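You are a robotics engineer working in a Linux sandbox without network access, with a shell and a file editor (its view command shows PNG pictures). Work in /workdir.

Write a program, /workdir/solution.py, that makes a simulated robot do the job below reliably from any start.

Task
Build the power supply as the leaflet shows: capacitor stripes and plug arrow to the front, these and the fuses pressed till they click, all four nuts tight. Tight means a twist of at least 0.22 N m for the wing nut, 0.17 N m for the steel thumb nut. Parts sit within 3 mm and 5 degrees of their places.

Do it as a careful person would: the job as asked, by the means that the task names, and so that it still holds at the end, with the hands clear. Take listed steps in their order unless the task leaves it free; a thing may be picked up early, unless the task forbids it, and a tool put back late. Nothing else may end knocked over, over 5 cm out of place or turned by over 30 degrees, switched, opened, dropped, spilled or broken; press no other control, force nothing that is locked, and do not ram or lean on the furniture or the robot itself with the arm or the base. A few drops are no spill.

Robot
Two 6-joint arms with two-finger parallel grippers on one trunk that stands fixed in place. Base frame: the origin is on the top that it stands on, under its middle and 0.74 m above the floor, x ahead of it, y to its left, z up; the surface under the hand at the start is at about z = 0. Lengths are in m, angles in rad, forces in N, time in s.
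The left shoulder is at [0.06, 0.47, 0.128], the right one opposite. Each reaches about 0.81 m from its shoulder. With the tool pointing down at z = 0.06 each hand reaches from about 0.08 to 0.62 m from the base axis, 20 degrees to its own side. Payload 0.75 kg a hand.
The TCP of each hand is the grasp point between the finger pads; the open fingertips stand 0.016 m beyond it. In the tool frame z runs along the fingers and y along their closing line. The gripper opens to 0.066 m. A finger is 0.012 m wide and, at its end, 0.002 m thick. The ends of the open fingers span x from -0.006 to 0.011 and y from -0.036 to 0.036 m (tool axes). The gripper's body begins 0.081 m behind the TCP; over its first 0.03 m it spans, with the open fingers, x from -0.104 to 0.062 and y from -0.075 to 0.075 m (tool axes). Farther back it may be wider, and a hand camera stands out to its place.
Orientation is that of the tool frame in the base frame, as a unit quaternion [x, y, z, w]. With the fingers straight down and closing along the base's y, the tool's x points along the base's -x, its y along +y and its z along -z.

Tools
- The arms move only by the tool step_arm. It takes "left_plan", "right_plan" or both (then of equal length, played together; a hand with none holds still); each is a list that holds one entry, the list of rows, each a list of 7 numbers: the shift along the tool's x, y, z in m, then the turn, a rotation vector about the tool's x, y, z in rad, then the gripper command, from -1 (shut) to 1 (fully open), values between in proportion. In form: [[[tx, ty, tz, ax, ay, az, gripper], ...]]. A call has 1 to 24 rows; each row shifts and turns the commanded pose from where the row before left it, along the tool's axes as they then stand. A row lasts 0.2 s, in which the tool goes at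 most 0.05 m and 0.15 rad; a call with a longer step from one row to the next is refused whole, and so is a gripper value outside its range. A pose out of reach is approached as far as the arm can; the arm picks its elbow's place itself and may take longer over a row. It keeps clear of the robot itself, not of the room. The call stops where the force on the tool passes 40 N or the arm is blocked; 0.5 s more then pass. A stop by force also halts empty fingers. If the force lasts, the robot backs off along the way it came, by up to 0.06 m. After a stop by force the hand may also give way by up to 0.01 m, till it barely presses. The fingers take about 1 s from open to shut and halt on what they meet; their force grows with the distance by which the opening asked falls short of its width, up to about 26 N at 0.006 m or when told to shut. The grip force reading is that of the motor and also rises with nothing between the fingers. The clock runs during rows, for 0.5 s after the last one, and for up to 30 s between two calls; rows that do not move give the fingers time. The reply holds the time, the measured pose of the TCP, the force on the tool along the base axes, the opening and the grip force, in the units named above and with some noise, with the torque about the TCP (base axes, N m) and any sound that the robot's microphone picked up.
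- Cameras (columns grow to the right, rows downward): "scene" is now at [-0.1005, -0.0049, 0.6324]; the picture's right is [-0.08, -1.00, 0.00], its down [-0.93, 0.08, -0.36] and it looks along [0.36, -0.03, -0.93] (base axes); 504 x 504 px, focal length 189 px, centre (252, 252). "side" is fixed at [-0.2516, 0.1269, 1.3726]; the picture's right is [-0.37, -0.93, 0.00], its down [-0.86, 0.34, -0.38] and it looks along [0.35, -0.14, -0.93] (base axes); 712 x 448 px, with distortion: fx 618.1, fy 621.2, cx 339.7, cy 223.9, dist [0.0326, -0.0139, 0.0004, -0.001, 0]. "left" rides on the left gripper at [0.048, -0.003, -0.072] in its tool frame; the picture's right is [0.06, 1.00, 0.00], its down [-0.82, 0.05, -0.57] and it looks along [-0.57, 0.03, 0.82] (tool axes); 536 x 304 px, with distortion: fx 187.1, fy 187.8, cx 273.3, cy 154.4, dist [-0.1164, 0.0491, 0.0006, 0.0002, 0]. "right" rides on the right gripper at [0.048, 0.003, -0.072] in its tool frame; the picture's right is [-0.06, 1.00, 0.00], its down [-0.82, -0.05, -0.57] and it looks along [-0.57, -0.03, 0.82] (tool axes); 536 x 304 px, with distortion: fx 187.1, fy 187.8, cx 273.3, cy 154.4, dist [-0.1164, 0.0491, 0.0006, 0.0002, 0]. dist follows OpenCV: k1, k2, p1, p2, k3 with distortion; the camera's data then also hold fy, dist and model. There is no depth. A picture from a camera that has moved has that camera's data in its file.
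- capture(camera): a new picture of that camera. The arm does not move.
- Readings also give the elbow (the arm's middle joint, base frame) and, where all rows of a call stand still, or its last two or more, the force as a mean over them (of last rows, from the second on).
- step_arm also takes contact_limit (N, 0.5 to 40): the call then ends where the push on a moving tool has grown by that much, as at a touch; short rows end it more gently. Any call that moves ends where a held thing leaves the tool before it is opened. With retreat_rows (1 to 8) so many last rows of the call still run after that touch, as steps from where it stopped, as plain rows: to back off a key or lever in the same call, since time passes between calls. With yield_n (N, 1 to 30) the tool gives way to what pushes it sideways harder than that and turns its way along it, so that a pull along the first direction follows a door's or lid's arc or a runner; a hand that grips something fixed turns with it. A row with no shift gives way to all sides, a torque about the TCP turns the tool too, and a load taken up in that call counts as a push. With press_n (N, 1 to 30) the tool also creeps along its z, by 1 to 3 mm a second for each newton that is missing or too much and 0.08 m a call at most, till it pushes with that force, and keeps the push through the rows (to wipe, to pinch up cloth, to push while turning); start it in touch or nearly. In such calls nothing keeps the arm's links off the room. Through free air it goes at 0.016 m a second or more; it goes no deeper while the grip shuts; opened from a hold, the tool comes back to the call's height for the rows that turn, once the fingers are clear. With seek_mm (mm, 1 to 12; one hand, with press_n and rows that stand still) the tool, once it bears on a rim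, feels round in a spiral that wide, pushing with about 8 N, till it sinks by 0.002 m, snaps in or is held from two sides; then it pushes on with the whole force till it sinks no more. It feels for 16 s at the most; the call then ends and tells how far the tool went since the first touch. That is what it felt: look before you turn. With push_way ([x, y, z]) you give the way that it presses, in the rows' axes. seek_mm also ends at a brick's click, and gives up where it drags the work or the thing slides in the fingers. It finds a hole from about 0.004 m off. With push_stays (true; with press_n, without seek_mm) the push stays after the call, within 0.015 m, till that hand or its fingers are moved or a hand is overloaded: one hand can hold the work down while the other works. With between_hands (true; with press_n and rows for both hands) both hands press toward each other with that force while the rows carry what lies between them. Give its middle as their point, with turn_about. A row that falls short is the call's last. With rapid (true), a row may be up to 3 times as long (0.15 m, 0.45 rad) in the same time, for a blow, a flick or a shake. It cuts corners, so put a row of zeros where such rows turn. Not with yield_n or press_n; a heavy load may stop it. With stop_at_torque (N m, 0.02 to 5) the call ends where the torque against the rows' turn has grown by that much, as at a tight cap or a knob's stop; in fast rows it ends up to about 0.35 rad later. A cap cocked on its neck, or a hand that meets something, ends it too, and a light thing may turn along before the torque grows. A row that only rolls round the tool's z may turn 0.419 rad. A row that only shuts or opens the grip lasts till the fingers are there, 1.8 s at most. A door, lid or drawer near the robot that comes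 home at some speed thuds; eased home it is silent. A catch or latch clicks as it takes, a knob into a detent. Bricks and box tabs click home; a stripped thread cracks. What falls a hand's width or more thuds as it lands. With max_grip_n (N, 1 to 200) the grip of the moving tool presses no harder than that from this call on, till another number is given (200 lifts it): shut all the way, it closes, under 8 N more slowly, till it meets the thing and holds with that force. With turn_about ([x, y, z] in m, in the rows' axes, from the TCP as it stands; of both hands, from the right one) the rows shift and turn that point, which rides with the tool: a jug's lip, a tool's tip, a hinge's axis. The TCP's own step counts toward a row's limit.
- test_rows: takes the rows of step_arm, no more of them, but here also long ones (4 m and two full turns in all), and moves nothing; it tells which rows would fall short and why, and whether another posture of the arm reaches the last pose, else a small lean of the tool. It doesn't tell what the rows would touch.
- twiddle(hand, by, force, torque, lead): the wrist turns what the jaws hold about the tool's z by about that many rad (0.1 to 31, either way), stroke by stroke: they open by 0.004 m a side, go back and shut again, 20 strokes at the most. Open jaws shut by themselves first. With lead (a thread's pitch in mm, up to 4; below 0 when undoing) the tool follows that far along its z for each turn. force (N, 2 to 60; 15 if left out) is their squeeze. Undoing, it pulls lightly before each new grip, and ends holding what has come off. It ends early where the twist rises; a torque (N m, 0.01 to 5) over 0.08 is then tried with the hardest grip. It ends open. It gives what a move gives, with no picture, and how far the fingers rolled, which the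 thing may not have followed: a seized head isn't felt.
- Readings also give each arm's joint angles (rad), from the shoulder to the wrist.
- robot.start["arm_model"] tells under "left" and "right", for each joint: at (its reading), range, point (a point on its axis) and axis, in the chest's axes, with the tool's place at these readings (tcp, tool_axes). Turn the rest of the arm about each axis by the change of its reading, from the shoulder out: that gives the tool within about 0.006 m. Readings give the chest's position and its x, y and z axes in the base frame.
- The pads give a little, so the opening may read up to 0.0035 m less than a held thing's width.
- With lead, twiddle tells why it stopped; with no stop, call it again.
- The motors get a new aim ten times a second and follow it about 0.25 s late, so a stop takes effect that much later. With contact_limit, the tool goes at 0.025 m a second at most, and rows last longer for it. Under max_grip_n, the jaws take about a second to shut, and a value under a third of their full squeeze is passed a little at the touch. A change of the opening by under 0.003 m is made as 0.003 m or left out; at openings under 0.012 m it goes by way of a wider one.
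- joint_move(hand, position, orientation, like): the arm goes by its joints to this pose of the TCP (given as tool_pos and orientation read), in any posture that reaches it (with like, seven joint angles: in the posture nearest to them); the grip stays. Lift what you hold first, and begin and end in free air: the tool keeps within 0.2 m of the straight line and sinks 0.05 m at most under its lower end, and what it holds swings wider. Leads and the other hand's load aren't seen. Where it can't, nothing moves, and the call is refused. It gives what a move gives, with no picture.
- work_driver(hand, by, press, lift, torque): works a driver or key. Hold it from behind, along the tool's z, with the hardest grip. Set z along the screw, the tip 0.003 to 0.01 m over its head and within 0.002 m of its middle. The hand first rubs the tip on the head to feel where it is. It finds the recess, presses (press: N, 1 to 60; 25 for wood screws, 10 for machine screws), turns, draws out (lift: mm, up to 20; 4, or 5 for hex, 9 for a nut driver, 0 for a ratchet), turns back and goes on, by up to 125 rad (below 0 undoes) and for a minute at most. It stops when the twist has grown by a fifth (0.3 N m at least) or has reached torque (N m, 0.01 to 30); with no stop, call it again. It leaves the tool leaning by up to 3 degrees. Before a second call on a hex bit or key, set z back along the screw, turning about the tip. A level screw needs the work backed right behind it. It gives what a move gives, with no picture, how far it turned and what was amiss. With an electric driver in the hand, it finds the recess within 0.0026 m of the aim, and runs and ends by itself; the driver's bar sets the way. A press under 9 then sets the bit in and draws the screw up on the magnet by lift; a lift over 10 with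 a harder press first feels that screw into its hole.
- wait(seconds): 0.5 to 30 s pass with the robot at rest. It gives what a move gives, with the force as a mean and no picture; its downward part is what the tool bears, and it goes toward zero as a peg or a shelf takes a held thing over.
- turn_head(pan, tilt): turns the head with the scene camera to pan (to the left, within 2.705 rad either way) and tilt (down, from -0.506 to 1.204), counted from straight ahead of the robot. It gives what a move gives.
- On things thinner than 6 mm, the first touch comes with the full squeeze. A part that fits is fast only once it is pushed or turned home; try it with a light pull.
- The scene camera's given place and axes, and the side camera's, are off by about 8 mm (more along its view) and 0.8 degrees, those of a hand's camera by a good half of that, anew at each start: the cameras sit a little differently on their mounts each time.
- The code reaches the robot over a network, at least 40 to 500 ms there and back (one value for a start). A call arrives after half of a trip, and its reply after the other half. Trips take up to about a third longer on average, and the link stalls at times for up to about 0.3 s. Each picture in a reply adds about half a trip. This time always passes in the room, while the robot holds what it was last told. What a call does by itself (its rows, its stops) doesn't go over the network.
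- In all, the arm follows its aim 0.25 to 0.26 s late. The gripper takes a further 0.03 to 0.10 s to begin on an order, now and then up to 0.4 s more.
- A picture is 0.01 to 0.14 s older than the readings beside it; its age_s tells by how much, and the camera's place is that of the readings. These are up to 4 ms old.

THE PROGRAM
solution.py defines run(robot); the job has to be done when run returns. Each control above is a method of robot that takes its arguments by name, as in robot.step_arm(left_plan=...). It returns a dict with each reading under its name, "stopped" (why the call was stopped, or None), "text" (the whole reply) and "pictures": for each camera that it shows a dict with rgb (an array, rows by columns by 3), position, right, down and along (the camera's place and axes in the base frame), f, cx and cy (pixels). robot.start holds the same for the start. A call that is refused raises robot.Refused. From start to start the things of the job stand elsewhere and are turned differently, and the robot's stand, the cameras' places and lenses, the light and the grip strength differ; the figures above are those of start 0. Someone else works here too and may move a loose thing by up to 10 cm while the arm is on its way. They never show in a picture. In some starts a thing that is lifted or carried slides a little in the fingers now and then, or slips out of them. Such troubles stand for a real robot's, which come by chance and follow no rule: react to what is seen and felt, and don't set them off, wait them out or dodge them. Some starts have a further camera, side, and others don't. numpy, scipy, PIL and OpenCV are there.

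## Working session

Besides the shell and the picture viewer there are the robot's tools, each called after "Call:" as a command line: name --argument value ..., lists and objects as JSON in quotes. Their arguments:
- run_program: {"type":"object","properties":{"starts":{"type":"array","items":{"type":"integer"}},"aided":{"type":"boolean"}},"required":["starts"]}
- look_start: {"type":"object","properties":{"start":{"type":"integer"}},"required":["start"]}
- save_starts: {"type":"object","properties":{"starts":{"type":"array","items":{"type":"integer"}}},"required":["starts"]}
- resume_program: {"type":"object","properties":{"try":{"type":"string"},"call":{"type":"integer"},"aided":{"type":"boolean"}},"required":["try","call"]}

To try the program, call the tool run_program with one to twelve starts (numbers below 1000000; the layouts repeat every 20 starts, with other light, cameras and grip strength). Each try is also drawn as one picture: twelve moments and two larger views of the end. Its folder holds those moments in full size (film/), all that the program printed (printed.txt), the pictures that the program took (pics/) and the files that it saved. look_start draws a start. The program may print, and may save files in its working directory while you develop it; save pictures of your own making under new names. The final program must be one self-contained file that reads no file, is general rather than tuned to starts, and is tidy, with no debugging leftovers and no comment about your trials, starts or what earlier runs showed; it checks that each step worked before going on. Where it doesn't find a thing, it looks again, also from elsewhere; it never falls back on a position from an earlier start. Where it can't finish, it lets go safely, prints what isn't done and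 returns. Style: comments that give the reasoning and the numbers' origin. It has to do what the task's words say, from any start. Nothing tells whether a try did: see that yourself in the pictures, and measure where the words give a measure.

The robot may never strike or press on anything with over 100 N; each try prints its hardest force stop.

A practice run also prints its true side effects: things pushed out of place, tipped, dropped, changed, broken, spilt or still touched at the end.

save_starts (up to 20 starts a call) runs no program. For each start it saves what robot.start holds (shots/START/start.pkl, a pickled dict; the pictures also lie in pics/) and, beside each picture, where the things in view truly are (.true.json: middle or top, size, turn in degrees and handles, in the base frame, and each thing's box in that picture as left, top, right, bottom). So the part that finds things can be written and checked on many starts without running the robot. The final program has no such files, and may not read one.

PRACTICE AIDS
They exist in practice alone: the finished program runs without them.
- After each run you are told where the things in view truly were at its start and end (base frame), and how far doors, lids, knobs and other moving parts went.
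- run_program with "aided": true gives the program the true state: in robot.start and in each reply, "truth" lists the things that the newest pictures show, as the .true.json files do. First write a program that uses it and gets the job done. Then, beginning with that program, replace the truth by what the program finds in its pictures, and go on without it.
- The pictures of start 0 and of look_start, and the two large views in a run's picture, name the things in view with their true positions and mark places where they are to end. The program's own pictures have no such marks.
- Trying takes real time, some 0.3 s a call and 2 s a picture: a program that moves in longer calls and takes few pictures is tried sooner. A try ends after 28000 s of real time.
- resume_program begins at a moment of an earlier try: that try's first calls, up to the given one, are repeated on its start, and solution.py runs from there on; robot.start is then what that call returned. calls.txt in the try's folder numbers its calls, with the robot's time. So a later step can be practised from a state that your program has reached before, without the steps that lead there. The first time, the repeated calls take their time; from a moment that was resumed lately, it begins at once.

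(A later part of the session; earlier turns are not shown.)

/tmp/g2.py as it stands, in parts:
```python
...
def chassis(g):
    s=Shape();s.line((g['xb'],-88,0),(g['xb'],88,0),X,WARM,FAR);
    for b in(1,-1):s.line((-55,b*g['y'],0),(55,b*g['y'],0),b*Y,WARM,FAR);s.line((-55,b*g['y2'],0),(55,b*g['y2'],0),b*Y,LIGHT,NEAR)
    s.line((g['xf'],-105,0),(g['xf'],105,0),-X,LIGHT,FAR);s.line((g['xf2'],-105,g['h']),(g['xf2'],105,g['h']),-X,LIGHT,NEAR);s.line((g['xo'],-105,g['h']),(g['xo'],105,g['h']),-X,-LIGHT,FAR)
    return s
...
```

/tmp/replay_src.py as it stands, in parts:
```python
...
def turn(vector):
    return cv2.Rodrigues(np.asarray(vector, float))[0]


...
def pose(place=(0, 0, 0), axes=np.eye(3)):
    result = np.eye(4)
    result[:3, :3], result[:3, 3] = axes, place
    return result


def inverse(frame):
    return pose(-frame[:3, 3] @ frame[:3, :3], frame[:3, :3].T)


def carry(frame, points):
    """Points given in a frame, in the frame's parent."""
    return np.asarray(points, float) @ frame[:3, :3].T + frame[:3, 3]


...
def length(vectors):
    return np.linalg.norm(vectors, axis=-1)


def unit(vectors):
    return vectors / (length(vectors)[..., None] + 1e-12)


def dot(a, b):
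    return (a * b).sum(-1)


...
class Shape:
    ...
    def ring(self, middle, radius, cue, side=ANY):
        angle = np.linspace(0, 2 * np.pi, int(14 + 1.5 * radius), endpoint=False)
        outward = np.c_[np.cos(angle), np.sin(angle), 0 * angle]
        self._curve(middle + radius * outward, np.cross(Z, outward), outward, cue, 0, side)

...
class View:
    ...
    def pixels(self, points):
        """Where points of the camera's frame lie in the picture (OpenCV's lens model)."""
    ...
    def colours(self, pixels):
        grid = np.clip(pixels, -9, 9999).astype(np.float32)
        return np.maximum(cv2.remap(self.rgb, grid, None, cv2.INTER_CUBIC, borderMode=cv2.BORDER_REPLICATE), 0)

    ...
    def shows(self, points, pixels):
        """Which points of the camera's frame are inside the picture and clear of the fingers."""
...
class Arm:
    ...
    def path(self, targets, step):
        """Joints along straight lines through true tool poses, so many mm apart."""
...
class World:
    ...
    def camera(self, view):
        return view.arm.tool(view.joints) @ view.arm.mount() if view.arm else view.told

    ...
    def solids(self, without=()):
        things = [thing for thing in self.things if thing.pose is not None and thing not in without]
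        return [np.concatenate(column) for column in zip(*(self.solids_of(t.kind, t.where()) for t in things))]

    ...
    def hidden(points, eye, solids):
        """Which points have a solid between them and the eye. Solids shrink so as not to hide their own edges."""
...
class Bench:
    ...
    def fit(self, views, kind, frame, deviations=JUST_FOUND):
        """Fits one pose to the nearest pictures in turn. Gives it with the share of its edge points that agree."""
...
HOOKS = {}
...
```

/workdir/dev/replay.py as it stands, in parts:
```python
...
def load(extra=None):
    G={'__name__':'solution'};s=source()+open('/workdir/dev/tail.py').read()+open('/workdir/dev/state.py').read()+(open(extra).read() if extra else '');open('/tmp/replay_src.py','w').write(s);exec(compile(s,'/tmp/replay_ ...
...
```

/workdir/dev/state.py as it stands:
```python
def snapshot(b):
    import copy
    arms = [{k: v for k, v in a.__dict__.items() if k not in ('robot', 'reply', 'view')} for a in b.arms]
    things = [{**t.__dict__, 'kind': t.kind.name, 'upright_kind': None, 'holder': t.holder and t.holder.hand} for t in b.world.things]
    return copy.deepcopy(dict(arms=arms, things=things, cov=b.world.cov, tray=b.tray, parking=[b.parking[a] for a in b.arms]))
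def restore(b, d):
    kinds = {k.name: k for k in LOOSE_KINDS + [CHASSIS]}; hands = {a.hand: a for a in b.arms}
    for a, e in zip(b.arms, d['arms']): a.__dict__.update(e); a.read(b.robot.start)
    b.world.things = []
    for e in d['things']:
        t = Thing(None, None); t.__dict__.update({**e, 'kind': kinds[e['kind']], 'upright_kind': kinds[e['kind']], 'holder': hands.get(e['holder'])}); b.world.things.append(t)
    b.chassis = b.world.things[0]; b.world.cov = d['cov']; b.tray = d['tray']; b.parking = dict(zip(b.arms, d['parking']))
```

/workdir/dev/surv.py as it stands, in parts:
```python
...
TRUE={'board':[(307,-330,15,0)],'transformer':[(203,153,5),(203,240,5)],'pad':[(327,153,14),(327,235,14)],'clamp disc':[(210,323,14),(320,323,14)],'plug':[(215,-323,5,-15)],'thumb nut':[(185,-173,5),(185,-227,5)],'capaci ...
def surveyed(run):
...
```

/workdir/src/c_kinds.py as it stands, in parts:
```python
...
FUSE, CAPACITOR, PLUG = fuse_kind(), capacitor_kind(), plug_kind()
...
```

```bash
cd /workdir && cat src/f_world.py src/g_bench.py
```

```text
# ---------------------------------------------------------------------------------------------
# What is known of the bench: one Kalman filter over both arms' errors and all things' poses.
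# ---------------------------------------------------------------------------------------------
class Thing:
    def __init__(self, kind, slot):
        self.upright_kind, self.slot = kind, slot
        self.kind = kind  # another one while it lies tipped over
        self.pose = None  # in the base frame, or in the tool's frame while an arm holds it; None if lost
        self.holder = None
        self.mounted = False
        self.last_place = None  # of a lost thing

    def where(self, joints=None):
        return self.holder.tool(joints) @ self.pose if self.holder else self.pose

    def lose(self):
        self.last_place = self.where()[:3, 3]
        self.kind, self.pose, self.holder, self.mounted = self.upright_kind, None, None, False


def spread(level, height, lean, swing):
    """Standard deviations of a thing's pose: along x and y, along z, about x and y, about z."""
    return np.array([level, level, height, lean, lean, swing]) + 1e-6


class Sight:
    """How a thing's edges fit a picture."""

    def __init__(self, step, information, agreeing, expected):
        self.step, self.information = step, information  # the pose's correction, and how well it is known
        self.agreeing, self.expected = agreeing, expected  # numbers of edge points
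        self.share = agreeing / max(expected, 1)


class World:
    JITTER = slice(0, 6)  # what the joints differ by from their readings in one picture
    JITTER_SPREAD = np.array([0.4, 0.4, 0.4, 0.8, 0.8, 1.0]) / 1000
    NOISE = 0.35  # px, of one edge point
    BIAS = 0.25  # px, common to a whole curve: blur and glare make light things look larger
    LEAST = spread(0.08, 0.08, 0.002, 0.001)  # no picture is trusted farther than this

    def __init__(self, arms):
        self.arms, self.things = arms, []
        self.cov = np.zeros((6, 6))
        for arm in arms:
            arm.slot = self._grow(18)
            self.reset(arm.slot, ERROR_SPREAD)

    def _grow(self, size):
        self.cov = np.pad(self.cov, (0, size))
        return slice(len(self.cov) - size, len(self.cov))

    def reset(self, slot, deviations):
        self.cov[slot], self.cov[:, slot] = 0, 0
        self.cov[slot, slot] = np.diag(np.square(deviations))

    def doubt(self, owner, deviations):
        self.cov[owner.slot, owner.slot] += np.diag(np.square(deviations))

    def jolt(self, deviations):
        """Allows for a slide of the chassis with all that is mounted, and for a little play between these."""
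        slope, chassis = np.zeros((len(self.cov), 6)), self.things[0]
        for thing in [chassis, *(thing for thing in self.things if thing.mounted)]:
            together = np.eye(6)
            together[:3, 3:] = np.cross(np.eye(3), thing.pose[:3, 3] - chassis.pose[:3, 3]).T
            slope[thing.slot] = np.kron(np.eye(2), thing.pose[:3, :3].T) @ together * deviations
            self.doubt(thing, deviations / 4)
        self.cov += slope @ slope.T

    def add(self, kind):
        self.things.append(Thing(kind, self._grow(6)))
        return self.things[-1]

    def put(self, thing, frame, deviations, holder=None):
        thing.pose, thing.holder = frame, holder
        self.reset(thing.slot, deviations)

    def camera(self, view):
        return view.arm.tool(view.joints) @ view.arm.mount() if view.arm else view.told

    @staticmethod
    def solids_of(kind, frame):
        """Per solid: the matrix from the base frame into its own, its half sizes, whether it is round."""
        into = np.tile(inverse(frame), (len(kind.solids), 1, 1))
        into[:, :3, 3] -= kind.solids[:, :3]
        return into, kind.solids[:, 3:6], kind.solids[:, 6] > 0

    def solids(self, without=()):
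        things = [thing for thing in self.things if thing.pose is not None and thing not in without]
        return [np.concatenate(column) for column in zip(*(self.solids_of(t.kind, t.where()) for t in things))]

    @staticmethod
    def hidden(points, eye, solids):
        """Which points have a solid between them and the eye. Solids shrink so as not to hide their own edges."""
        into, half, is_round = solids
        half = np.maximum(half - 0.3, 0.05)[:, None]
        start = points @ into[:, :3, :3].transpose(0, 2, 1) + into[:, None, :3, 3]
        ray = (into[:, :3, :3] @ eye + into[:, :3, 3])[:, None] - start + 1e-9
        ends = np.stack([(-half - start) / ray, (half - start) / ray])
        enter, leave = ends.min(0).max(-1), ends.max(0).min(-1)
        flat_start, flat_ray = start[..., :2], ray[..., :2]
        nearest = np.clip(-dot(flat_start, flat_ray) / dot(flat_ray, flat_ray), np.maximum(enter, 0), leave)
        within = length(flat_start + nearest[..., None] * flat_ray) < half[..., 0]
        return ((enter < leave) & (leave > 0) & (enter < 1) & (within | ~is_round[:, None])).any(0)

    def clearance(self, points, without=()):
        """The least distance from any of the points to any thing."""
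        into, half, is_round = self.solids(without=without)
        local = abs(points @ into[:, :3, :3].transpose(0, 2, 1) + into[:, None, :3, 3])
        beyond = local - half[:, None]
        beyond[is_round, :, 0] = length(local[is_round, :, :2]) - half[is_round, :1]
        beyond[is_round, :, 1] = -99
        return (length(np.maximum(beyond, 0)) + np.minimum(beyond.max(-1), 0)).min()

    def _slope(self, view, thing):
        """How a thing seems to shift and turn along its own axes, per change of each unknown."""
        frame = thing.where(view.joints)
        seeming = -np.kron(np.eye(2), frame[:3, :3].T) @ view.arm.error_jacobian(view.joints, frame[:3, 3])
        if thing.holder:  # it rides with the tool, so only the camera's mount counts
            seeming[:, :6], seeming[:, 12:] = 0, 0
        slope = np.zeros((6, len(self.cov)))
        slope[:, self.JITTER], slope[:, view.arm.slot], slope[:, thing.slot] = seeming[:, :6], seeming, np.eye(6)
        return slope

    def _edges(self, view, kind, relative, keep):
        """The pixels of the edge points in view, their normals, and how a change of pose moves them along these."""
        point, outward, counts = kind.seen_from(inverse(relative)[:3, 3])
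        seen = carry(relative, point)
        pixels = view.pixels(seen)
        keep = keep & counts & view.shows(seen, pixels)
        point, seen, pixels = point[keep], seen[keep], pixels[keep]
        flow = (view.pixels(seen[:, None] + 0.01 * relative[:3, :3].T) - pixels[:, None]) * 100
        normals = unit(np.einsum("na,nak->nk", kind.edges[keep, 3:6], flow))[:, ::-1] * (1, -1)
        normals *= np.sign(np.einsum("na,nak,nk->n", outward[keep], flow, normals))[:, None]
        gain = np.einsum("nak,nk->na", flow, normals)
        return keep, pixels, normals, np.c_[gain, np.cross(point, gain)]

    def _snap(self, view, kind, relative, open_to_view, stiffness, step, reach):
        """Pulls a shape's edges onto the picture's, from coarse to fine."""
        while True:
            keep, pixels, normals, slope = self._edges(view, kind, nudged(relative, step), open_to_view)
            if len(pixels) < 8:
                return None
            offsets, found = view.edge_offsets(pixels, normals, kind.edges[keep, 9:12], reach)
            goal = offsets + slope @ step
            member = kind.edges[keep, 14] == np.arange(kind.curves)[:, None]
            for scale in (reach / 1.5, reach / 2.5, reach / 3):  # strays count less and less
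                noise = max(self.NOISE, reach / 6)
                weight = found / (1 + ((goal - slope @ step) / scale) ** 2) ** 2 / noise ** 2
                weighted = slope.T * weight
                weighted -= (weighted @ member.T / (member @ weight + self.BIAS ** -2)) @ (member * weight)
                step = np.linalg.solve(weighted @ slope + stiffness, weighted @ goal)
            if reach <= 2:
                return Sight(step, weighted @ slope, (found & (abs(goal - slope @ step) < 0.8)).sum(), len(goal))
            reach = max(2, round(reach * 0.6))

    def sight(self, view, kind, frame, prior, solids):
        """The best fit of a shape near a pose with that covariance; None if too little of it is in view."""
        camera = self.camera(view)
        relative = inverse(camera) @ frame
        points = carry(frame, kind.seen_from(inverse(relative)[:3, 3])[0])
        rays = camera[:3, 3] - points
        # Farther off or flatter, neighbouring edges blur into each other.
        near = (length(rays) < 200 + 2.5 * kind.radius) & (rays[:, 2] > 0.4 * length(rays))
        keep = self._edges(view, kind, relative, near)[0]
        if keep.sum() < 8:
            return None
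        open_to_view = near & ~self.hidden(points, camera[:3, 3], solids)
        slope = self._edges(view, kind, relative, open_to_view)[3]
        if len(slope) < 8:
            return None
        blur = np.sqrt(dot(slope @ prior, slope).max())  # px
        reach = int(np.clip(1.5 + 2.5 * blur, 3, 3 + kind.radius / 12))
        # Where the doubt is wider than edges can be told apart, many first guesses compete.
        count = int(min(6 * (blur / reach) ** 2, 50))
        guesses = np.random.default_rng(0).multivariate_normal(np.zeros(6), prior, count)
        stiffness = np.linalg.inv(prior)
        sights = [self._snap(view, kind, relative, open_to_view, stiffness, guess, reach)
                  for guess in [np.zeros(6), *guesses]]
        return max(filter(None, sights), key=lambda s: s.agreeing - s.step @ stiffness @ s.step / 4, default=None)

    def measure(self, view, thing, solids=None):
        """Learns from one thing in a picture. True if it is where expected, False if not, None if out of view."""
        slope = self._slope(view, thing)
        prior = slope @ self.cov @ slope.T + np.diag(self.LEAST ** 2)
        sight = self.sight(view, thing.kind, thing.where(view.joints), prior, solids or self.solids())
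        TRACE('sight', self, view, thing, sight, prior)
        if sight is None:
            return None
        stiffness = np.linalg.inv(prior)
        # Of a held fuse little more than its two ends shows, and these are what matters.
        least = 4 if thing.holder and thing.kind is FUSE else max(8, sight.expected / 2)
        if sight.agreeing < least or sight.step @ stiffness @ sight.step > 30:
            return False
        gain = self.cov @ slope.T @ stiffness
        self.cov -= gain @ (prior - np.linalg.inv(sight.information + stiffness)) @ gain.T
        self._correct(gain @ sight.step, view)
        return True

    def _correct(self, change, view):
        view.joints = view.joints + change[self.JITTER]
        for arm in self.arms:
            arm.errors += change[arm.slot]
        for thing in self.things:
            if thing.pose is not None:
                thing.pose = nudged(thing.pose, change[thing.slot])

    def observe(self, view):
        """Learns from all things in a hand's picture, the best known first; tells the outcome for each."""
        view.locate()
        self.reset(self.JITTER, self.JITTER_SPREAD)
        solids = self.solids()
        self.doubt(view.arm, ERROR_SPREAD / 500)  # the errors change a little with the posture
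        # The cues of the other kinds hold against the blue tray only, not against the chassis.
        plain = (BOARD, TRANSFORMER, CAPACITOR, PLUG, FUSE)
        return {thing: self.measure(view, thing, solids) for thing in self.things
                if thing.pose is not None and not thing.holder and (thing.kind in plain or not thing.mounted)}

    def matches(self, view, thing, frames):
        """How strongly a thing's edges show at each of these poses: near 0 by chance, 0.2 to 0.7 if it is there."""
        kind, camera, others, scores = thing.kind, self.camera(view), self.solids([thing]), []
        near = length((others[0] @ frames[0][:, 3])[:, :3]) < 50 + length(others[1])
        for frame in frames:
            relative = inverse(camera) @ frame
            solids = [np.concatenate([a[near], b]) for a, b in zip(others, self.solids_of(kind, frame))]
            points = carry(frame, kind.seen_from(inverse(relative)[:3, 3])[0])
            _, pixels, normals, _ = self._edges(view, kind, relative, ~self.hidden(points, camera[:3, 3], solids))
            scores.append(view.edge_strengths(pixels, normals).sum() / (len(pixels) + 4) if len(pixels) else 0)
        return np.array(scores)

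    def plan_view(self, views, xs, ys, height):
        """The log colours of a level grid, blended from the pictures that see it best, and where any does."""
        grid = np.stack([*np.meshgrid(xs, ys, indexing="ij"), np.full((len(xs), len(ys)), height)], -1)
        total, weights = 0, 0
        for view in views:
            camera = self.camera(view)
            seen = carry(inverse(camera), grid).astype(np.float32)
            pixels = view.pixels(seen)
            distance = length(seen)
            weight = view.shows(seen, pixels) * ((camera[2, 3] - height) / distance) ** 6 * (200 / distance) ** 4
            weight *= 1 - 0.98 * view.blackness(pixels)
            total, weights = total + np.log(view.colours(pixels) + 12) * weight[..., None], weights + weight
        return (total / (weights[..., None] + 1e-12)).astype(np.float32), weights > 1e-5

    def candidates(self, views, kind, area, height, count, least=0.35):
        """(score, pose) of the best matches of a kind's marks in a convex area, with its origin at that height."""
        cell = 1.0 if kind.radius < 20 else 2.0
        span = np.arange(-int((kind.radius + 14) / cell), int((kind.radius + 14) / cell) + 1) * cell
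        xs, ys = (np.arange(low + span[0], high + span[-1], cell) for low, high in zip(area.min(0), area.max(0)))
        colours, covered = self.plan_view(views, xs, ys, height + kind.face)
        layers = [colours @ mark[0].astype(np.float32) for mark in kind.marks]
        x, y = np.meshgrid(span, span, indexing="ij")
        best, best_angle = np.full(covered.shape, -9.0), np.zeros(covered.shape)
        turns = int(kind.period / min(0.2, 8 / kind.radius)) + 1
        for angle in (np.arange(turns) - turns // 2) * kind.period / turns:
            u, v = x * np.cos(angle) + y * np.sin(angle), y * np.cos(angle) - x * np.sin(angle)
            shares = []
            for layer, (_, high, low, contrast) in zip(layers, kind.marks):
                kernel = high(u, v) / high(u, v).sum() - low(u, v) / low(u, v).sum()
                shares.append(cv2.filter2D(layer, -1, (kernel / contrast).astype(np.float32)))
            score = 0.8 * np.min(shares, 0) + 0.2 * np.mean(shares, 0)  # every mark has to be there
            best_angle[score > best] = angle
            best = np.maximum(best, score)
        allowed = np.zeros(covered.shape, np.uint8)
        cv2.fillConvexPoly(allowed, np.round((area - (xs[0], ys[0])) / cell)[:, ::-1].astype(np.int32), 1)
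        allowed &= cv2.erode(covered.astype(np.uint8), np.ones((len(span) // 2,) * 2))
        best[allowed == 0] = -9
        found = []
        while len(found) < count and best.max() > least:
            i, j = np.unravel_index(best.argmax(), best.shape)
            found.append((best[i, j], pose((xs[i], ys[j], height), turn(Z * best_angle[i, j]))))
            best[np.hypot(xs[:, None] - xs[i], ys - ys[j]) < kind.radius + 3] = -9
        return found

    def contrasts(self, view, kind, frames, widths):
        """Per pose, about how many edge points show their cue between so far inside and so far outside."""
        relative = inverse(self.camera(view)) @ frames
        points, outward, counts = kind.seen_from(np.linalg.inv(relative)[:, None, :3, 3])
        fall = 0
        for sign in (1, -1):
            beside = points - sign * widths * outward
            seen = beside @ relative[:, :3, :3].transpose(0, 2, 1) + relative[:, None, :3, 3]
            pixels = view.pixels(seen)
            counts = counts & view.shows(seen, pixels)
            fall = fall + sign * dot(np.log(view.colours(pixels) + 12), kind.edges[:, 9:12])
        return dot(counts, np.tanh(2 * fall))

    def tumbled(self, views, kind, frame):
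        """The pose near a rough one, at any height and tilt, that suits all the pictures together.

        Of many random steps the best few survive, and the steps shrink round by round. Some are
        quarter turns, since an outline may look the same after these.
        """
        random, frames = np.random.default_rng(0), [frame]
        for size in np.geomspace(kind.radius / 5, 0.25, 20):
            steps = random.normal(size=(120, 6)) * np.repeat([size, 1.5 * size / kind.radius], 3)
            steps *= random.uniform(0.2, 1, (120, 1))
            steps[:12, 5] += np.arange(12) * np.pi / 2
            frames = np.array([*frames, *(nudged(frames[random.integers(len(frames))], step) for step in steps)])
            widths = 0.6 + random.uniform(0, 2 * size, (len(kind.edges), 1))
            frames = frames[np.argsort(-sum(self.contrasts(view, kind, frames, widths) for view in views))[:6]]
        return frames[0]


# ---------------------------------------------------------------------------------------------
# Finding things.
# ---------------------------------------------------------------------------------------------
# Where each hand looks first: the way from the chassis to the tray's end on its side, and from the
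# tray's middle to its back (both 0..1), the TCP's height, the turn toward the chassis and the lean.
# Turns and leans differ widely, since only that tells the errors of the joints from each other.
SURVEY = [(0.15, 0.0, 170, 0.0, 0.0), (0.15, -0.3, 130, -0.6, 0.15), (0.2, 0.3, 120, 0.8, -0.2),
          (0.35, 0.0, 150, 1.5, 0.3), (0.5, 0.5, 120, 0.0, -0.3), (0.5, 0.0, 100, -0.8, 0.0),
          (0.5, -0.55, 100, 0.3, -0.1), (0.8, -0.55, 100, 1.3, 0.0), (0.8, 0.5, 130, 0.6, -0.25),
          (0.8, -0.1, 150, -0.2, 0.1), (0.88, -0.65, 110, 0.0, 0.0)]
SURVEY_VIEWS = len(SURVEY)
CLEAR_SIGHT = np.array([-0.2, 0.0, 0.98])  # in the tool's frame: the middle of the view beside the fingers
CAMERA_PLACE = np.array([48.0, 0.0, -72.0])
JUST_FOUND = spread(2.0, 0.3, 0.002, 0.15)
TUMBLED = spread(2.0, 2.0, 0.08, 0.08)
BETWEEN_VIEWS = spread(0.4, 0.2, 0.002, 0.01)


class Bench:
    """The robot, and what it sees on the tray."""

    def __init__(self, robot):
        self.robot = robot
        self.arms = [Arm(robot, "left"), Arm(robot, "right")]
        self.world = World(self.arms)
        self.chassis = self.world.add(CHASSIS)
        self.tray = None  # its four corners
        self.decoys = []

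    def find_tray(self):
        """The tray is the largest blue patch in the head's picture, and the chassis lies on it."""
        xs, ys = np.arange(60, 700, 3.0), np.arange(-700, 700, 3.0)
        picture = self.robot.start["pictures"]["scene"]
        for pan, tilt in ((0.0, 1.1), (0.4, 0.9), (-0.4, 0.9), (0.0, 1.1)):
            views = [View(picture)]
            colours, covered = self.world.plan_view(views, xs, ys, FLOOR + 5)
            blue = covered & (colours @ WARM < -0.3) & (colours @ (Z - Y) > 0.13)
            blue = cv2.morphologyEx(blue.astype(np.uint8), cv2.MORPH_CLOSE, np.ones((9, 9)))
            outlines = cv2.findContours(blue, cv2.RETR_EXTERNAL, cv2.CHAIN_APPROX_SIMPLE)[0]
            if outlines:
                corners = cv2.boxPoints(cv2.minAreaRect(max(outlines, key=cv2.contourArea)))
                self.tray = corners[:, ::-1] * 3.0 + (xs[0], ys[0])
                for _, frame in self.world.candidates(views, CHASSIS, self.tray, FLOOR + CHASSIS.rests[0], 1):
                    return frame
            self.robot.turn_head(pan=pan, tilt=tilt)
            picture = self.robot.capture(camera="scene")["pictures"]["scene"]
        raise Failed("the tray with the chassis was not found")

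    def view_from(self, arm, point, height, yaw, lean=0.0):
        """Brings a hand's camera over a point of the tray. Gives its picture in a list, empty if out of reach."""
        axes = turn(Z * yaw) @ turn(-Y * lean) @ DOWN
        eye, ray = axes @ CAMERA_PLACE + Z * height, axes @ CLEAR_SIGHT
        hit = eye + ray * (FLOOR - eye[2]) / ray[2]
        target = pose((*(point[:2] - hit[:2]), height), axes)
        try:
            path = arm.path([target], 40)
        except Failed:
            return []
        arm.follow(path, rest=1)
        return [arm.look()]

    def survey(self):
        """Looks over the tray with both hands, which finds the parts and the arms' errors together."""
        world, frame = self.world, self.find_tray()
        extent = carry(inverse(frame), np.c_[self.tray, np.zeros(4)])
        left, right = self.arms
        ends = {left: extent[:, 1].max(), right: extent[:, 1].min()}
        self.parking = {arm: pose(carry(frame, (-20, 0.85 * end, 170)), DOWN) for arm, end in ends.items()}
        left.move(self.parking[left])
        views = []
        for arm in (right, left):
            for out, back, height, yaw, lean in SURVEY:
                point = carry(frame, (back * extent[:, 0].max(), out * ends[arm], 0))
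                views += self.view_from(arm, point, height, heading(frame) - np.sign(ends[arm]) * yaw, lean)
        self.chassis.pose = frame
        # The errors are too large for one linear step, so the pictures are gone through again and
        # again, each time from the result before: by the chassis alone, with the big parts, with all.
        for kinds in ([], [], LOOSE_KINDS[:6], LOOSE_KINDS[6:]):
            for kind in kinds:
                things = [world.add(kind) for _ in range(kind.count)]
                self.search(things, views, self.upright_guesses(views, kind, self.tray))
            world.reset(self.chassis.slot, spread(12, 0, 0, 0.04))
            for arm in self.arms:
                world.reset(arm.slot, ERROR_SPREAD)
            for thing in world.things[1:]:
                world.reset(thing.slot, JUST_FOUND)
            confirmed = [view.arm for view in views if world.observe(view)[self.chassis]]
            TRACE('pass', self, views, confirmed)
            if min(confirmed.count(arm) for arm in self.arms) < 3:
                raise Failed("the hands' cameras did not make out the chassis")
        self.tray = carry(self.chassis.pose, extent)[:, :2]

    def fit(self, views, kind, frame, deviations=JUST_FOUND):
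        """Fits one pose to the nearest pictures in turn. Gives it with the share of its edge points that agree."""
        world, cov, counts = self.world, np.diag(deviations ** 2), []
        others = world.solids()
        for view in sorted(views, key=lambda view: length(world.camera(view)[:3, 3] - frame[:3, 3])):
            prior = cov + np.diag(BETWEEN_VIEWS ** 2)
            solids = [np.concatenate(pair) for pair in zip(others, world.solids_of(kind, frame))]
            sight = world.sight(view, kind, frame, prior, solids) if len(counts) < 5 else None
            if sight:
                stiffness = np.linalg.inv(prior)
                fits = sight.share > 0.4 and sight.step @ stiffness @ sight.step < 16
                counts.append((sight.agreeing * fits, sight.expected))
                if fits:
                    frame, cov = nudged(frame, sight.step), np.linalg.inv(sight.information + stiffness)
        return frame, np.divide(*np.sum([(0, 5), *counts], 0))

    def upright_guesses(self, views, kind, area):
        """(kind, bonus, pose, deviations) where its marks show on a holder or the floor, and no known thing is."""
        column = np.arange(-6, 30, 3)[:, None] * Z
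        for rest in kind.rests:
            yield from [(kind, 0.3 * min(score, 1) + 0.1 * (rest == kind.rests[0]), frame, JUST_FOUND)
                        for score, frame in self.world.candidates(views, kind, area, FLOOR + rest, kind.count + 14)
                        if self.world.clearance(frame[:3, 3] + column) > 2][:kind.count + 5]

    def tumbled_guesses(self, views, kind, area):
        """The same for a thing that has fallen, and may lie aslant on top of others."""
        rough = [entry for height in np.arange(0, CAPACITOR.top, 3 + kind.radius / 12)
                 for entry in self.world.candidates(views, kind, area, FLOOR + height, 6, 0.15)
                 if self.room(kind, entry[1]) > 0.7]
        places = []
        for score, frame in sorted(rough, key=lambda entry: -entry[0]):
            if len(places) < 4 and all(length(frame[:2, 3] - place) > 6 + kind.radius / 4 for place in places):
                places.append(frame[:2, 3])
                yield kind, 0.3 * min(score, 1) - 0.1, self.world.tumbled(views, kind, frame), TUMBLED

    def tipped_guesses(self, views, kind, area):
        """The same for a part that has tipped over. Its ends look much alike, so it is tried both ways round."""
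        for tipped in (other for other in RIGHTED if other.name == kind.name):
            for _, bonus, frame, deviations in self.upright_guesses(views, tipped, area):
                yield from [(tipped, bonus - 0.03, spun(frame, spin), deviations) for spin in (0, np.pi)]

    def search(self, things, views, guesses):
        """Gives lost things of one kind the guesses at which their edges fit best."""
        found = []
        for kind, bonus, frame, deviations in guesses:
            if kind is CAPACITOR:  # its stripe is a notch in a thin rim, told only from the exact middle
                middle = self.fit(views, kind, frame, deviations)[0][:3, 3]
                frame = [*self.world.candidates(views, kind, middle[None, :2], middle[2], 1), (0, frame)][0][1]
            frame, share = self.fit(views, kind, frame, deviations)
            TRACE('candidate', kind, bonus, share, frame)
            # With height and tilt free, edges that belong to other things can make up two thirds.
            least = max(0.45 + 0.1 * self.misses(frame), 0.68 * (deviations is TUMBLED))
            apart = frame[2, 3] > FLOOR - 2 and self.room(kind, frame) > 0.85 * kind.solids[-1, 3:6].min() - 0.6
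            if share > least and apart:
                found.append((share + bonus - 0.2 * self.misses(frame), frame, deviations, kind))
        for thing in things:
            if found:
                _, frame, deviations, thing.kind = max(found, key=lambda entry: entry[0])
                self.world.put(thing, frame, deviations)
                found = [entry for entry in found if length(entry[1][:2, 3] - frame[:2, 3]) > thing.kind.radius]

    def room(self, kind, frame):
        """How far the middle of a thing at this pose is from all known ones."""
        return self.world.clearance(carry(frame, kind.solids[-1:, :3]))

    def misses(self, frame):
        """How often a thing has seemed to be at this place and wasn't."""
        return sum(length(frame[:3, 3] - place) < 5 for place in self.decoys)
```

```bash
cd /workdir && sed -n 140,215p src/c_kinds.py; cat dev/surv.py dev/off.py dev/snap.py; ls states | head -80
```

```text
def spacer_kind():
    kind = Kind("spacer", 4, [0], 6.5, 0, 13, 2.5, 14, [
        (LIGHT, band(3.5, 5.7), band(0, 2), 1.0),
        (LIGHT, band(3.5, 5.7), band(8, 11), 0.6)])
    kind.ring(14 * Z, 2.8, -LIGHT)
    kind.ring(14 * Z, 6.55, WARM, FAR)
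    kind.ring(0.2 * Z, 6.55, WARM, NEAR)
    kind.drum(0, 0, 6.5, 0, 14)
    return kind


def thumb_nut_kind():
    kind = Kind("thumb nut", 2, [0], 12, 0, 24, 3, 14, [
        (LIGHT, band(4, 10), band(0, 1.8), 1.0),
        (WARM, band(8, 10.5), band(14, 18), 0.6)])
    kind.ring(14 * Z, 2.52, -LIGHT)
    kind.ring(14 * Z, 11.6, WARM)
    kind.drum(0, 0, 11.6, 0, 14)
    return kind


def fuse_kind():
    glass, beside = patch(8, 2, (0, 0)), patch(7, 1.5, (0, 6), (0, -6))
    kind = Kind("fuse", 2, [11, 3], 16, np.pi, 6, -4.5, 1, [
        (LIGHT, glass, beside, 0.45),
        (WARM, glass, beside, 0.5),
        (GREEN, glass, beside, 0.16),  # unlike its pink cradle
        (LIGHT, patch(2, 2, (13, 0), (-13, 0)), patch(2, 2, (20, 0), (-20, 0)), 0.5)])
    kind.rod((-15, 0, 0), (15, 0, 0), 2.8, LIGHT)
    for sign in (1, -1):
        kind.line((sign * 16, -1.2, 2.8), (sign * 16, 1.2, 2.8), sign * X, LIGHT)
    kind.box(0, 0, 15.9, 2, -3, 2)
    return kind


def capacitor_kind():
    """Its stripe is on its -x side, so it is the right way round when it lies along the board's axes."""
    kind = Kind("capacitor", 2, [0], 12.5, 2 * np.pi, 25, 24, 40, [
        (LIGHT, band(0, 8.5), band(10.5, 12.2), 0.7),
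        (WARM, band(0, 8.5), band(10.5, 12.2), 0.6),
        (LIGHT, patch(1, 2.5, (-11, 0)), band(10.5, 12.2), 0.6)])
    kind.ring(40 * Z, 9.65, LIGHT)
    kind.ring(39.5 * Z, 12.3, -LIGHT, FAR)
    kind.rod((0, 0, 9), (0, 0, 37), 12.3, -LIGHT)
    for sign in (1, -1):
        kind.line((-11.2, sign * 5.45, 9), (-11.2, sign * 5.45, 35), sign * Y, WARM)
    kind.drum(0, 0, 12.3, 0, 39.5)
    return kind


def plug_kind():
    """Its arrow points along its -x."""
    body = patch(4, 2, (0, 8.5), (0, -8.5))
    kind = Kind("plug", 1, [0], 13.5, 2 * np.pi, 24, 10, 22, [
        (RED, body, band(19, 23), 1.0),
        (RED, body, patch(2, 1.5, (1, 0)), 0.6),
        (RED, patch(1, 1, (-3, 3.2), (-3, -3.2)), patch(1, 1, (2.7, 3), (2.7, -3)), 0.45)])
    kind.frame(22 * Z, 5.7, 11.75, RED, FAR)
    kind.frame(0.4 * Z, 5.7, 11.75, RED, NEAR)
    arrow = np.array([[-4.5, 0, 22], [3.85, -5, 22], [3.85, 5, 22]])
    for a, b in zip(arrow, np.roll(arrow, -1, 0)):
        kind.line(a + 0.15 * (b - a), b - 0.15 * (b - a), unit(np.cross(b - a, Z)), -RED)
    kind.box(0, 0, 5.7, 11.75, 0, 22)
    return kind


def flipped_nut_kind():
    kind = Kind("thumb nut", 1, [0], 12, 0, 24, 2.5, 11, THUMB_NUT.marks)
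    kind.ring(14 * Z, 2.52, -LIGHT)
    kind.ring(9.7 * Z, 11.6, WARM)
    kind.drum(0, 0, 5.5, 9.7, 14)
    kind.drum(0, 0, 11.6, 0, 9.7)
    return kind


def lying_kind(upright, radius, period, cue, contrast, mirrors=(), hub=0.0):
"""surv.py RUN...: the present survey on a try's first pictures, against the true layout"""
import sys,os,time;sys.path.insert(0,'/workdir/dev')
from off import *
TRUE={'board':[(307,-330,15,0)],'transformer':[(203,153,5),(203,240,5)],'pad':[(327,153,14),(327,235,14)],'clamp disc':[(210,323,14),(320,323,14)],'plug':[(215,-323,5,-15)],'thumb nut':[(185,-173,5),(185,-227,5)],'capacitor':[(337,-173,5,35),(337,-228,5,-25)],'wing nut':[(268,195,5,77),(268,277,5,-78)],'spacer':[(x,y,5) for x in(235,280) for y in(-175,-223)],'fuse':[(183,-287,16,90),(183,-360,16,90)]}
def surveyed(run):
    if run<"015":del SURVEY[10:]
    s,L,P=pics(run);caps=sorted(P)
    class R:
        start=s
        def capture(camera):
            n=[c for c in caps if L[c-1][1]['camera']==camera][0];caps.remove(n);o=L[n-1][2];o['pictures'][camera]['rgb']=cv2.imread(P[n])[...,::-1]
            b.arms[camera=='right'].read([e[2] for e in L[:n] if e[0]!='capture'][-1]);return o
    Arm.follow=lambda *a,**k:True
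    b=Bench(R);b.survey();return b
if __name__=='__main__':
  for run in sys.argv[1:]:
    if os.environ.get('K'):HOOKS['candidate']=lambda k,score,share,f:k.name in os.environ['K'] and (share>.3 or score>.7) and print('  ',k.name,round(score,2),round(share,2),f[:3,3].round(),np.degrees(heading(f)).round())
    t0=time.time();b=surveyed(run);W=pose((266,-15,14))@inverse(b.chassis.pose);print(run,round(time.time()-t0),'s',end=' ')
    for t in b.world.things[1:]:
        if t.pose is None:print(t.kind.name,'MISSING',end='; ');continue
        F=W@t.pose;q=min(TRUE[t.kind.name],key=lambda q:length(F[:3,3]-q[:3]));a=wrapped(np.degrees(heading(F))-q[3],np.degrees(t.kind.period)) if len(q)>3 else 0
        if length(F[:3,3]-q[:3])>1.6 or abs(a)>3:print(t.kind.name,F[:3,3]-q[:3],round(a),end='; ')
    print()
"""offline harness: the present source on the stored state and picture of a look"""
import sys;sys.path.insert(0,'/workdir/dev')
from replay import *
from crops import pics
G=load();globals().update({k:v for k,v in G.items() if not k.startswith('__') and k not in('run','play')})
class Run:
    def __init__(s,run):
        s.start,s.L,s.P=pics(run);s.S=pickle.load(open(f'/workdir/states/{run}.pkl','rb'));s.old=run<'015'
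    def at(s,n,state=None):
        class R:start=s.start
        b=G.get('Job',G['Hands'])(R);R.start=[e[2] for e in s.L[:n] if e[0]!='capture'][-1];restore(b,__import__("copy").deepcopy(s.S[state or n]))
        if s.old and WING_NUT.width<20:
            for t in b.world.things:
                if t.kind is WING_NUT and t.pose is not None:t.pose=t.pose@pose(axes=turn(Z*np.pi/2))
        h=s.L[n-1][1]['camera'];arm=b.arms[h=='right'];p=dict(s.L[n-1][2]['pictures'][h]);p['rgb']=cv2.imread(s.P[n])[...,::-1]
        v=View(p,arm);v.locate();return b,v
def sheet(ims,cols):
    while len(ims)%cols:ims.append(ims[0]*0)
    cv2.imwrite('/tmp/o.png',np.vstack([np.hstack(ims[i:i+cols]) for i in range(0,len(ims),cols)]))
"""snap.py RUN: replays a try with its own source and stores the state after each look"""
import sys;sys.path.insert(0,'/workdir/dev')
from replay import *
from state import snapshot
run=sys.argv[1];G=load_run(run);snaps={}
def look(b,v,out):
    n=len(G['LOG']);snaps[n]=snapshot(b);snaps[n]['out']=[out.get(t) for t in b.world.things];snaps[n]['hand']=v.arm.hand
G['HOOKS']['look']=look
play(G,run)
pickle.dump(snaps,open(f'/workdir/states/{run}.pkl','wb'))
012_start2.pkl
012_start3.pkl
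013_start2.pkl
015_start10.lead
015_start11.lead
015_start12.lead
015_start13.lead
015_start14.lead
015_start15.lead
015_start16.lead
015_start17.lead
015_start17.pkl
015_start6.lead
015_start7.lead
015_start8.lead
015_start8.pkl
015_start9.lead
027_start1.finds
027_start2.finds
027_start3.finds
027_start4.finds
028_start10.finds
028_start5.finds
028_start6.finds
028_start7.finds
028_start8.finds
028_start9.finds
029_start87.pkl
029_start88.pkl
029_start89.pkl
029_start90.pkl
029_start91.pkl
029_start92.pkl
029_start93.pkl
029_start94.pkl
029_start95.pkl
029_start96.pkl
029_start97.pkl
029_start98.pkl
a.pkl
drops.pkl
pics026
```

```bash
cd /workdir && export OMP_NUM_THREADS=1 OPENBLAS_NUM_THREADS=1 && nproc && for r in runs/0*; do n=$(ls $r/pics 2>/dev/null | wc -l); [ $n -gt 20 ] && echo -n "$(basename $r):$n$([ -f $r/log.pkl ] && echo L) "; done; echo; cat src/d_view.py | sed -n 1,140p
```

```text
1
022_start64:24L 023_start75:386 023_start76:396 023_start77:394 023_start78:400 023_start79:380 023_start80:402 023_start81:414 023_start82:378 023_start83:382 023_start84:188 023_start85:368 023_start86:384 026_start1:244L 026_start10:286L 026_start11:240L 026_start12:286L 026_start2:240L 026_start3:270L 026_start4:264L 026_start5:242L 026_start6:284L 026_start7:244L 026_start8:240L 026_start9:286L 027_start1:306L 027_start2:342L 027_start3:376L 027_start4:378L 028_start10:306L 028_start5:236L 028_start6:286L 028_start7:334L 028_start8:290L 028_start9:116L 029_start87:414L 029_start88:396L 029_start89:490L 029_start90:398L 029_start91:390L 029_start92:452L 029_start93:400L 029_start94:394L 029_start95:384L 029_start96:378L 029_start97:388L 029_start98:402L 030_start100:412 030_start101:504 030_start102:382 030_start103:384 030_start104:382 030_start105:410 030_start106:378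 030_start107:384 030_start108:382 030_start109:392 030_start110:390 030_start99:392 

# ---------------------------------------------------------------------------------------------
# Pictures.
# ---------------------------------------------------------------------------------------------
class View:
    """One picture with its lens; a hand's picture also keeps the arm's state."""

    def __init__(self, picture, arm=None):
        self.rgb = picture["rgb"].astype(np.float32)
        self.focal = np.array([picture["f"], picture.get("fy", picture["f"])])
        self.centre = np.array([picture["cx"], picture["cy"]]) - 0.5  # pixel middles are whole numbers
        self.bend = picture.get("dist", np.zeros(5))
        axes = np.array([picture["right"], picture["down"], picture["along"]]).T
        self.told = pose(1000 * np.asarray(picture["position"]), turn(turn_of(axes)))
        self.arm, self.fingers = arm, None
        if arm:
            self.joints, self.opening = arm.joints, arm.opening

    def locate(self):
        """Takes the joints from the camera's told place, which is newer than the last readings."""
        self.joints = self.arm.solve(self.told @ inverse(self.arm.told_mount), self.joints, true=False)
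        self.fingers = None

    def pixels(self, points):
        """Where points of the camera's frame lie in the picture (OpenCV's lens model)."""
        k1, k2, p1, p2, k3 = self.bend
        depth = np.maximum(points[..., 2], 1.0)
        x, y = points[..., 0] / depth, points[..., 1] / depth
        r = x * x + y * y
        gain = 1 + r * (k1 + r * (k2 + r * k3))
        bent = [x * gain + 2 * p1 * x * y + p2 * (r + 2 * x * x), y * gain + p1 * (r + 2 * y * y) + 2 * p2 * x * y]
        return np.stack(bent, -1) * self.focal + self.centre

    def colours(self, pixels):
        grid = np.clip(pixels, -9, 9999).astype(np.float32)
        return np.maximum(cv2.remap(self.rgb, grid, None, cv2.INTER_CUBIC, borderMode=cv2.BORDER_REPLICATE), 0)

    def blackness(self, pixels):
        """1 in and beside wide black patches, which mostly are the robot's own arms, and else 0."""
        wide = cv2.erode((self.rgb.max(2) < 55).astype(np.uint8), np.ones((5, 5)))
        return cv2.remap(cv2.dilate(wide, np.ones((13, 13))), pixels.astype(np.float32), None, cv2.INTER_NEAREST)

    @staticmethod
    def _cell(points):
        """A cell of a 900 x 600 raster without lens bend, in which the fingers' edges are straight."""
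        return np.round(points[..., :2] / np.maximum(points[..., 2:], 1.0) * 200 + (450, 300)).astype(np.int32)

    def shows(self, points, pixels):
        """Which points of the camera's frame are inside the picture and clear of the fingers."""
        size = np.array(self.rgb.shape[1::-1])
        clear = (points[..., 2] > 15) & (pixels > 3).all(-1) & (pixels < size - 4).all(-1)
        if self.arm:
            if self.fingers is None:
                self.fingers = np.zeros((600, 900), np.uint8)
                for sign in (1, -1):
                    outline = (FINGER_OUTLINE + Y * self.opening / 2) * (1, sign, 1)
                    corners = [self._cell(carry(inverse(self.arm.mount()), outline))]
                    cv2.fillPoly(self.fingers, corners, 1)
                    cv2.polylines(self.fingers, corners, True, 1, 5)  # the blur reaches 2 px farther
            cell = np.clip(self._cell(points), 0, (899, 599))
            clear &= self.fingers[cell[..., 1], cell[..., 0]] == 0
        return clear

    def edge_offsets(self, pixels, normals, cues, reach):
        """Per point, how far along its normal the edge with its cue lies, and whether there is one."""
        steps = np.arange(-reach - 2.5, reach + 2.51, 0.5)
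        strip = self.colours(pixels[:, None] + normals[:, None] * steps[:, None])
        cue = dot(np.log(strip + 12), cues[:, None])  # 12 grey levels keep the grain of black in bounds
        fall = cue[:, 3:-7] - cue[:, 7:-3]
        sharp = length(strip[:, 4:-6] - strip[:, 6:-4])
        merit = np.maximum(fall, 0) * np.sqrt(sharp) * np.exp(-0.5 * (steps[5:-5] / reach) ** 2)
        best, each = merit.argmax(1), np.arange(len(pixels))
        # To a fraction of a pixel: the centroid of the slope of the colour that changes there.
        near = strip[each[:, None], best[:, None] + np.arange(1, 10)]
        slope = dot(near[:, :-2] - near[:, 2:], unit(near[:, 2] - near[:, 6])[:, None])
        weight = np.maximum(slope - 0.4 * slope.max(1, keepdims=True), 0) + 1e-9
        offset = steps[best + 5] + weight @ np.arange(-1.5, 1.6, 0.5) / weight.sum(1)
        return offset, (fall[each, best] > 0.09) & (slope.max(1) > 7)

    def edge_strengths(self, pixels, normals):
        """Per point, from -1 to 1, how much more the colour changes along its normal than across it.

        This needs no cue, so it also serves where the background is unknown and metal mirrors it.
        """
        ways = np.stack([normals, normals[:, ::-1] * (1, -1)], 1)
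        ahead, behind = (np.log(self.colours(pixels[:, None] + sign * 0.9 * ways) + 12) for sign in (1, -1))
        along, across = length(ahead - behind).T
        return (along - across) / (along + across + 0.4)
```

```bash
cd /workdir && grep -h -A12 "===== capacitor" runs/02[0-9]_start*/said.txt | grep "lifted" | awk '{print $NF}' | tr -d ']' | sort -g | tr '\n' ' '; echo; grep -l "FIND capacitor" runs/0*/said.txt; sed -n 1,80p src/b_shape.py
```

```text
         -0.76 -0.74 -0.66 -0.63 -0.59 -0.58 -0.57 -0.49 -0.48 -0.44 -0.43 -0.43 -0.41 -0.37 -0.26 -0.23 -0.22 -0.13 -0.12 -0.12 -0.09 -0.08 -0.07 -0.06 -0.03 -0.01 0.01 0.02 0.03 0.04 0.13 0.13 0.13 0.16 0.23 0.29 0.35 0.36 0.37 0.38 0.38 0.41 0.42 0.43 0.43 0.43 0.45 0.45 0.45 0.47 0.51 0.53 0.55 0.58 0.62 0.64 0.65 0.66 0.82 0.87 0.92 0.93 0.94 0.98 0.98 1.18 1.19 1.22 1.67 1.93 30.82 
runs/021_start67/said.txt
runs/021_start71/said.txt
runs/027_start1/said.txt
runs/027_start2/said.txt
runs/027_start3/said.txt
runs/027_start4/said.txt
runs/028_start6/said.txt
runs/028_start8/said.txt
runs/029_start90/said.txt

# ---------------------------------------------------------------------------------------------
# What the parts look like.
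# ---------------------------------------------------------------------------------------------
# A cue weighs log red, green and blue, so that it does not depend on the exposure. It falls
# from the inner side of an edge to the outer one.
LIGHT = np.array([0.34, 0.33, 0.33])
WARM = np.array([1.0, 0.0, -1.0])  # anything against the blue tray
RED = np.array([1.0, -1.0, 0.0])
GREEN = np.array([-0.3, 1.0, -0.7])
YELLOW = np.array([-0.2, 1.0, -0.8])
VIOLET = np.array([0.8, -2.0, 1.2])
ANY, FAR, NEAR = 0, -1, 1  # an edge counts always, or only on the side away from / toward the camera


class Shape:
    """A kind of thing in its own frame (z up): edges to measure it by, solids that hide and block."""

    def __init__(self):
        self.edges = np.zeros((0, 15))  # point, tangent, outward, cue, rod radius, side, curve number
        self.solids = np.zeros((0, 7))  # middle, half sizes, 1 for an upright cylinder / 0 for a box
        self.curves = 0

    def _curve(self, points, tangent, outward, cue, radius, side):
        rows = np.zeros((len(points), 15))
        rows[:, :3], rows[:, 3:6], rows[:, 6:9] = points, tangent, outward
        rows[:, 9:] = *cue, radius, side, self.curves
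        self.edges = np.vstack([self.edges, rows])
        self.curves += 1

    def line(self, a, b, outward, cue, side=ANY, radius=0.0):
        span = np.subtract(b, a, dtype=float)
        points = np.linspace(a, b, int(3 + length(span) / 4))
        self._curve(points, unit(span), outward, cue, radius, side)

    def rod(self, a, b, radius, cue):
        """The two outlines of a cylinder, which move round it with the view."""
        self.line(a, b, 0, cue, radius=radius)
        self.line(b, a, 0, cue, radius=radius)

    def ring(self, middle, radius, cue, side=ANY):
        angle = np.linspace(0, 2 * np.pi, int(14 + 1.5 * radius), endpoint=False)
        outward = np.c_[np.cos(angle), np.sin(angle), 0 * angle]
        self._curve(middle + radius * outward, np.cross(Z, outward), outward, cue, 0, side)

    def arc(self, middle, radius, outward, cue, side=ANY):
        """The top third of a circle about x or, with a radius below 0, its bottom third."""
        angle = np.linspace(-1, 1, 7)
        spokes = np.c_[0 * angle, np.sin(angle), np.cos(angle)]
        self._curve(middle + radius * spokes, np.cross(X, spokes), outward, cue, 0, side)

    def frame(self, middle, half_x, half_y, cue, side=ANY, corner=1.5):
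        """A level rectangle, without so many mm at each corner."""
        for out, along, reach, half in ((X, Y, half_x, half_y), (Y, X, half_y, half_x)):
            for sign in (1, -1):
                centre, run = middle + sign * reach * out, (half - corner) * along
                self.line(centre - run, centre + run, sign * out, cue, side)

    def box(self, x, y, half_x, half_y, low, high, is_round=0):
        row = x, y, (low + high) / 2, half_x, half_y, (high - low) / 2, is_round
        self.solids = np.vstack([self.solids, row])

    def drum(self, x, y, radius, low, high):
        self.box(x, y, radius, radius, low, high, 1)

    def seen_from(self, eye):
        """The edge points, their outward directions and which of them count from this eye."""
        point, tangent, outward = self.edges[:, :3], self.edges[:, 3:6], self.edges[:, 6:9]
        radius, side = self.edges[:, 12:13], self.edges[:, 13]
        across = np.cross(tangent, eye - point)
        outward = np.where(radius > 0, unit(across), outward)
        grazing = np.sqrt(np.maximum(1 - (radius / (length(across)[..., None] + 1e-9)) ** 2, 0.1))
        point = point + outward * radius / grazing
        return point, outward, side * dot(eye - point, outward) >= 0
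```

```bash
cd /workdir && export OMP_NUM_THREADS=1 OPENBLAS_NUM_THREADS=1 && cat > dev/stripes.py <<'EOF'
"""stripes.py RUN...: stores the survey's views and state, for work on the capacitors' stripes"""
import sys;sys.path.insert(0,'/workdir/dev')
from surv import *
from state import snapshot
for run in sys.argv[1:]:
    keep={}
    HOOKS['pass']=lambda b,views,c:keep.update(views=views)
    b=surveyed(run);W=b.chassis.pose@inverse(pose((266,-15,14)));out=[]
    for q in TRUE['capacitor']:
        F=W@pose(q[:3],turn(Z*np.radians(q[3])));F,share=b.fit(keep['views'],CAPACITOR,F)
        A=np.radians(np.arange(-180,180,3.0));ring=np.c_[-np.cos(A),-np.sin(A),0*A]
        P=np.array([ring*r+Z*z for r,z in [(r,40) for r in np.arange(8,12.1,.5)]+[(12.3,z) for z in np.arange(39,0,-1.5)]])
        rows=[]
        for v in sorted(keep['views'],key=lambda v:length(b.world.camera(v)[:3,3]-F[:3,3]))[:10]:
            C=b.world.camera(v);w=carry(F,P);s=carry(inverse(C),w);px=v.pixels(s)
            facing=dot(unit(C[:3,3]-w),ring@F[:3,:3].T);facing[:9]=1
            ok=v.shows(s,px)&(facing>0)&~b.world.hidden(w.reshape(-1,3),C[:3,3],b.world.solids([t for t in b.world.things if t.pose is not None and length(t.pose[:3,3]-F[:3,3])<8])).reshape(facing.shape)
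            rows.append((v.colours(px),ok,facing,length(s)))
        out.append(rows)
    pickle.dump(out,open(f'/workdir/states/{run}.stripes','wb'));print(run,flush=True)
EOF
time python3 dev/stripes.py 029_start93 029_start90 029_start87 && python3 - <<'EOF'
import pickle,cv2,numpy as np
cols=[]
for run in ('029_start93','029_start90','029_start87'):
    for rows in pickle.load(open(f'/workdir/states/{run}.stripes','rb')):
        cols.append(np.pad(np.vstack([np.pad(c*ok[...,None],((0,2),(0,0),(0,0))) for c,ok,f,d in rows]),((0,0),(0,4),(0,0)),constant_values=255))
o=np.hstack(cols).clip(0,255).astype(np.uint8)[...,::-1]
cv2.imwrite('/tmp/o.png',cv2.resize(o,None,fx=2,fy=2,interpolation=cv2.INTER_NEAREST))
EOF
```

```text
029_start93
029_start90
029_start87
real	1m0.541s
user	1m1.381s
sys	0m0.969s
```

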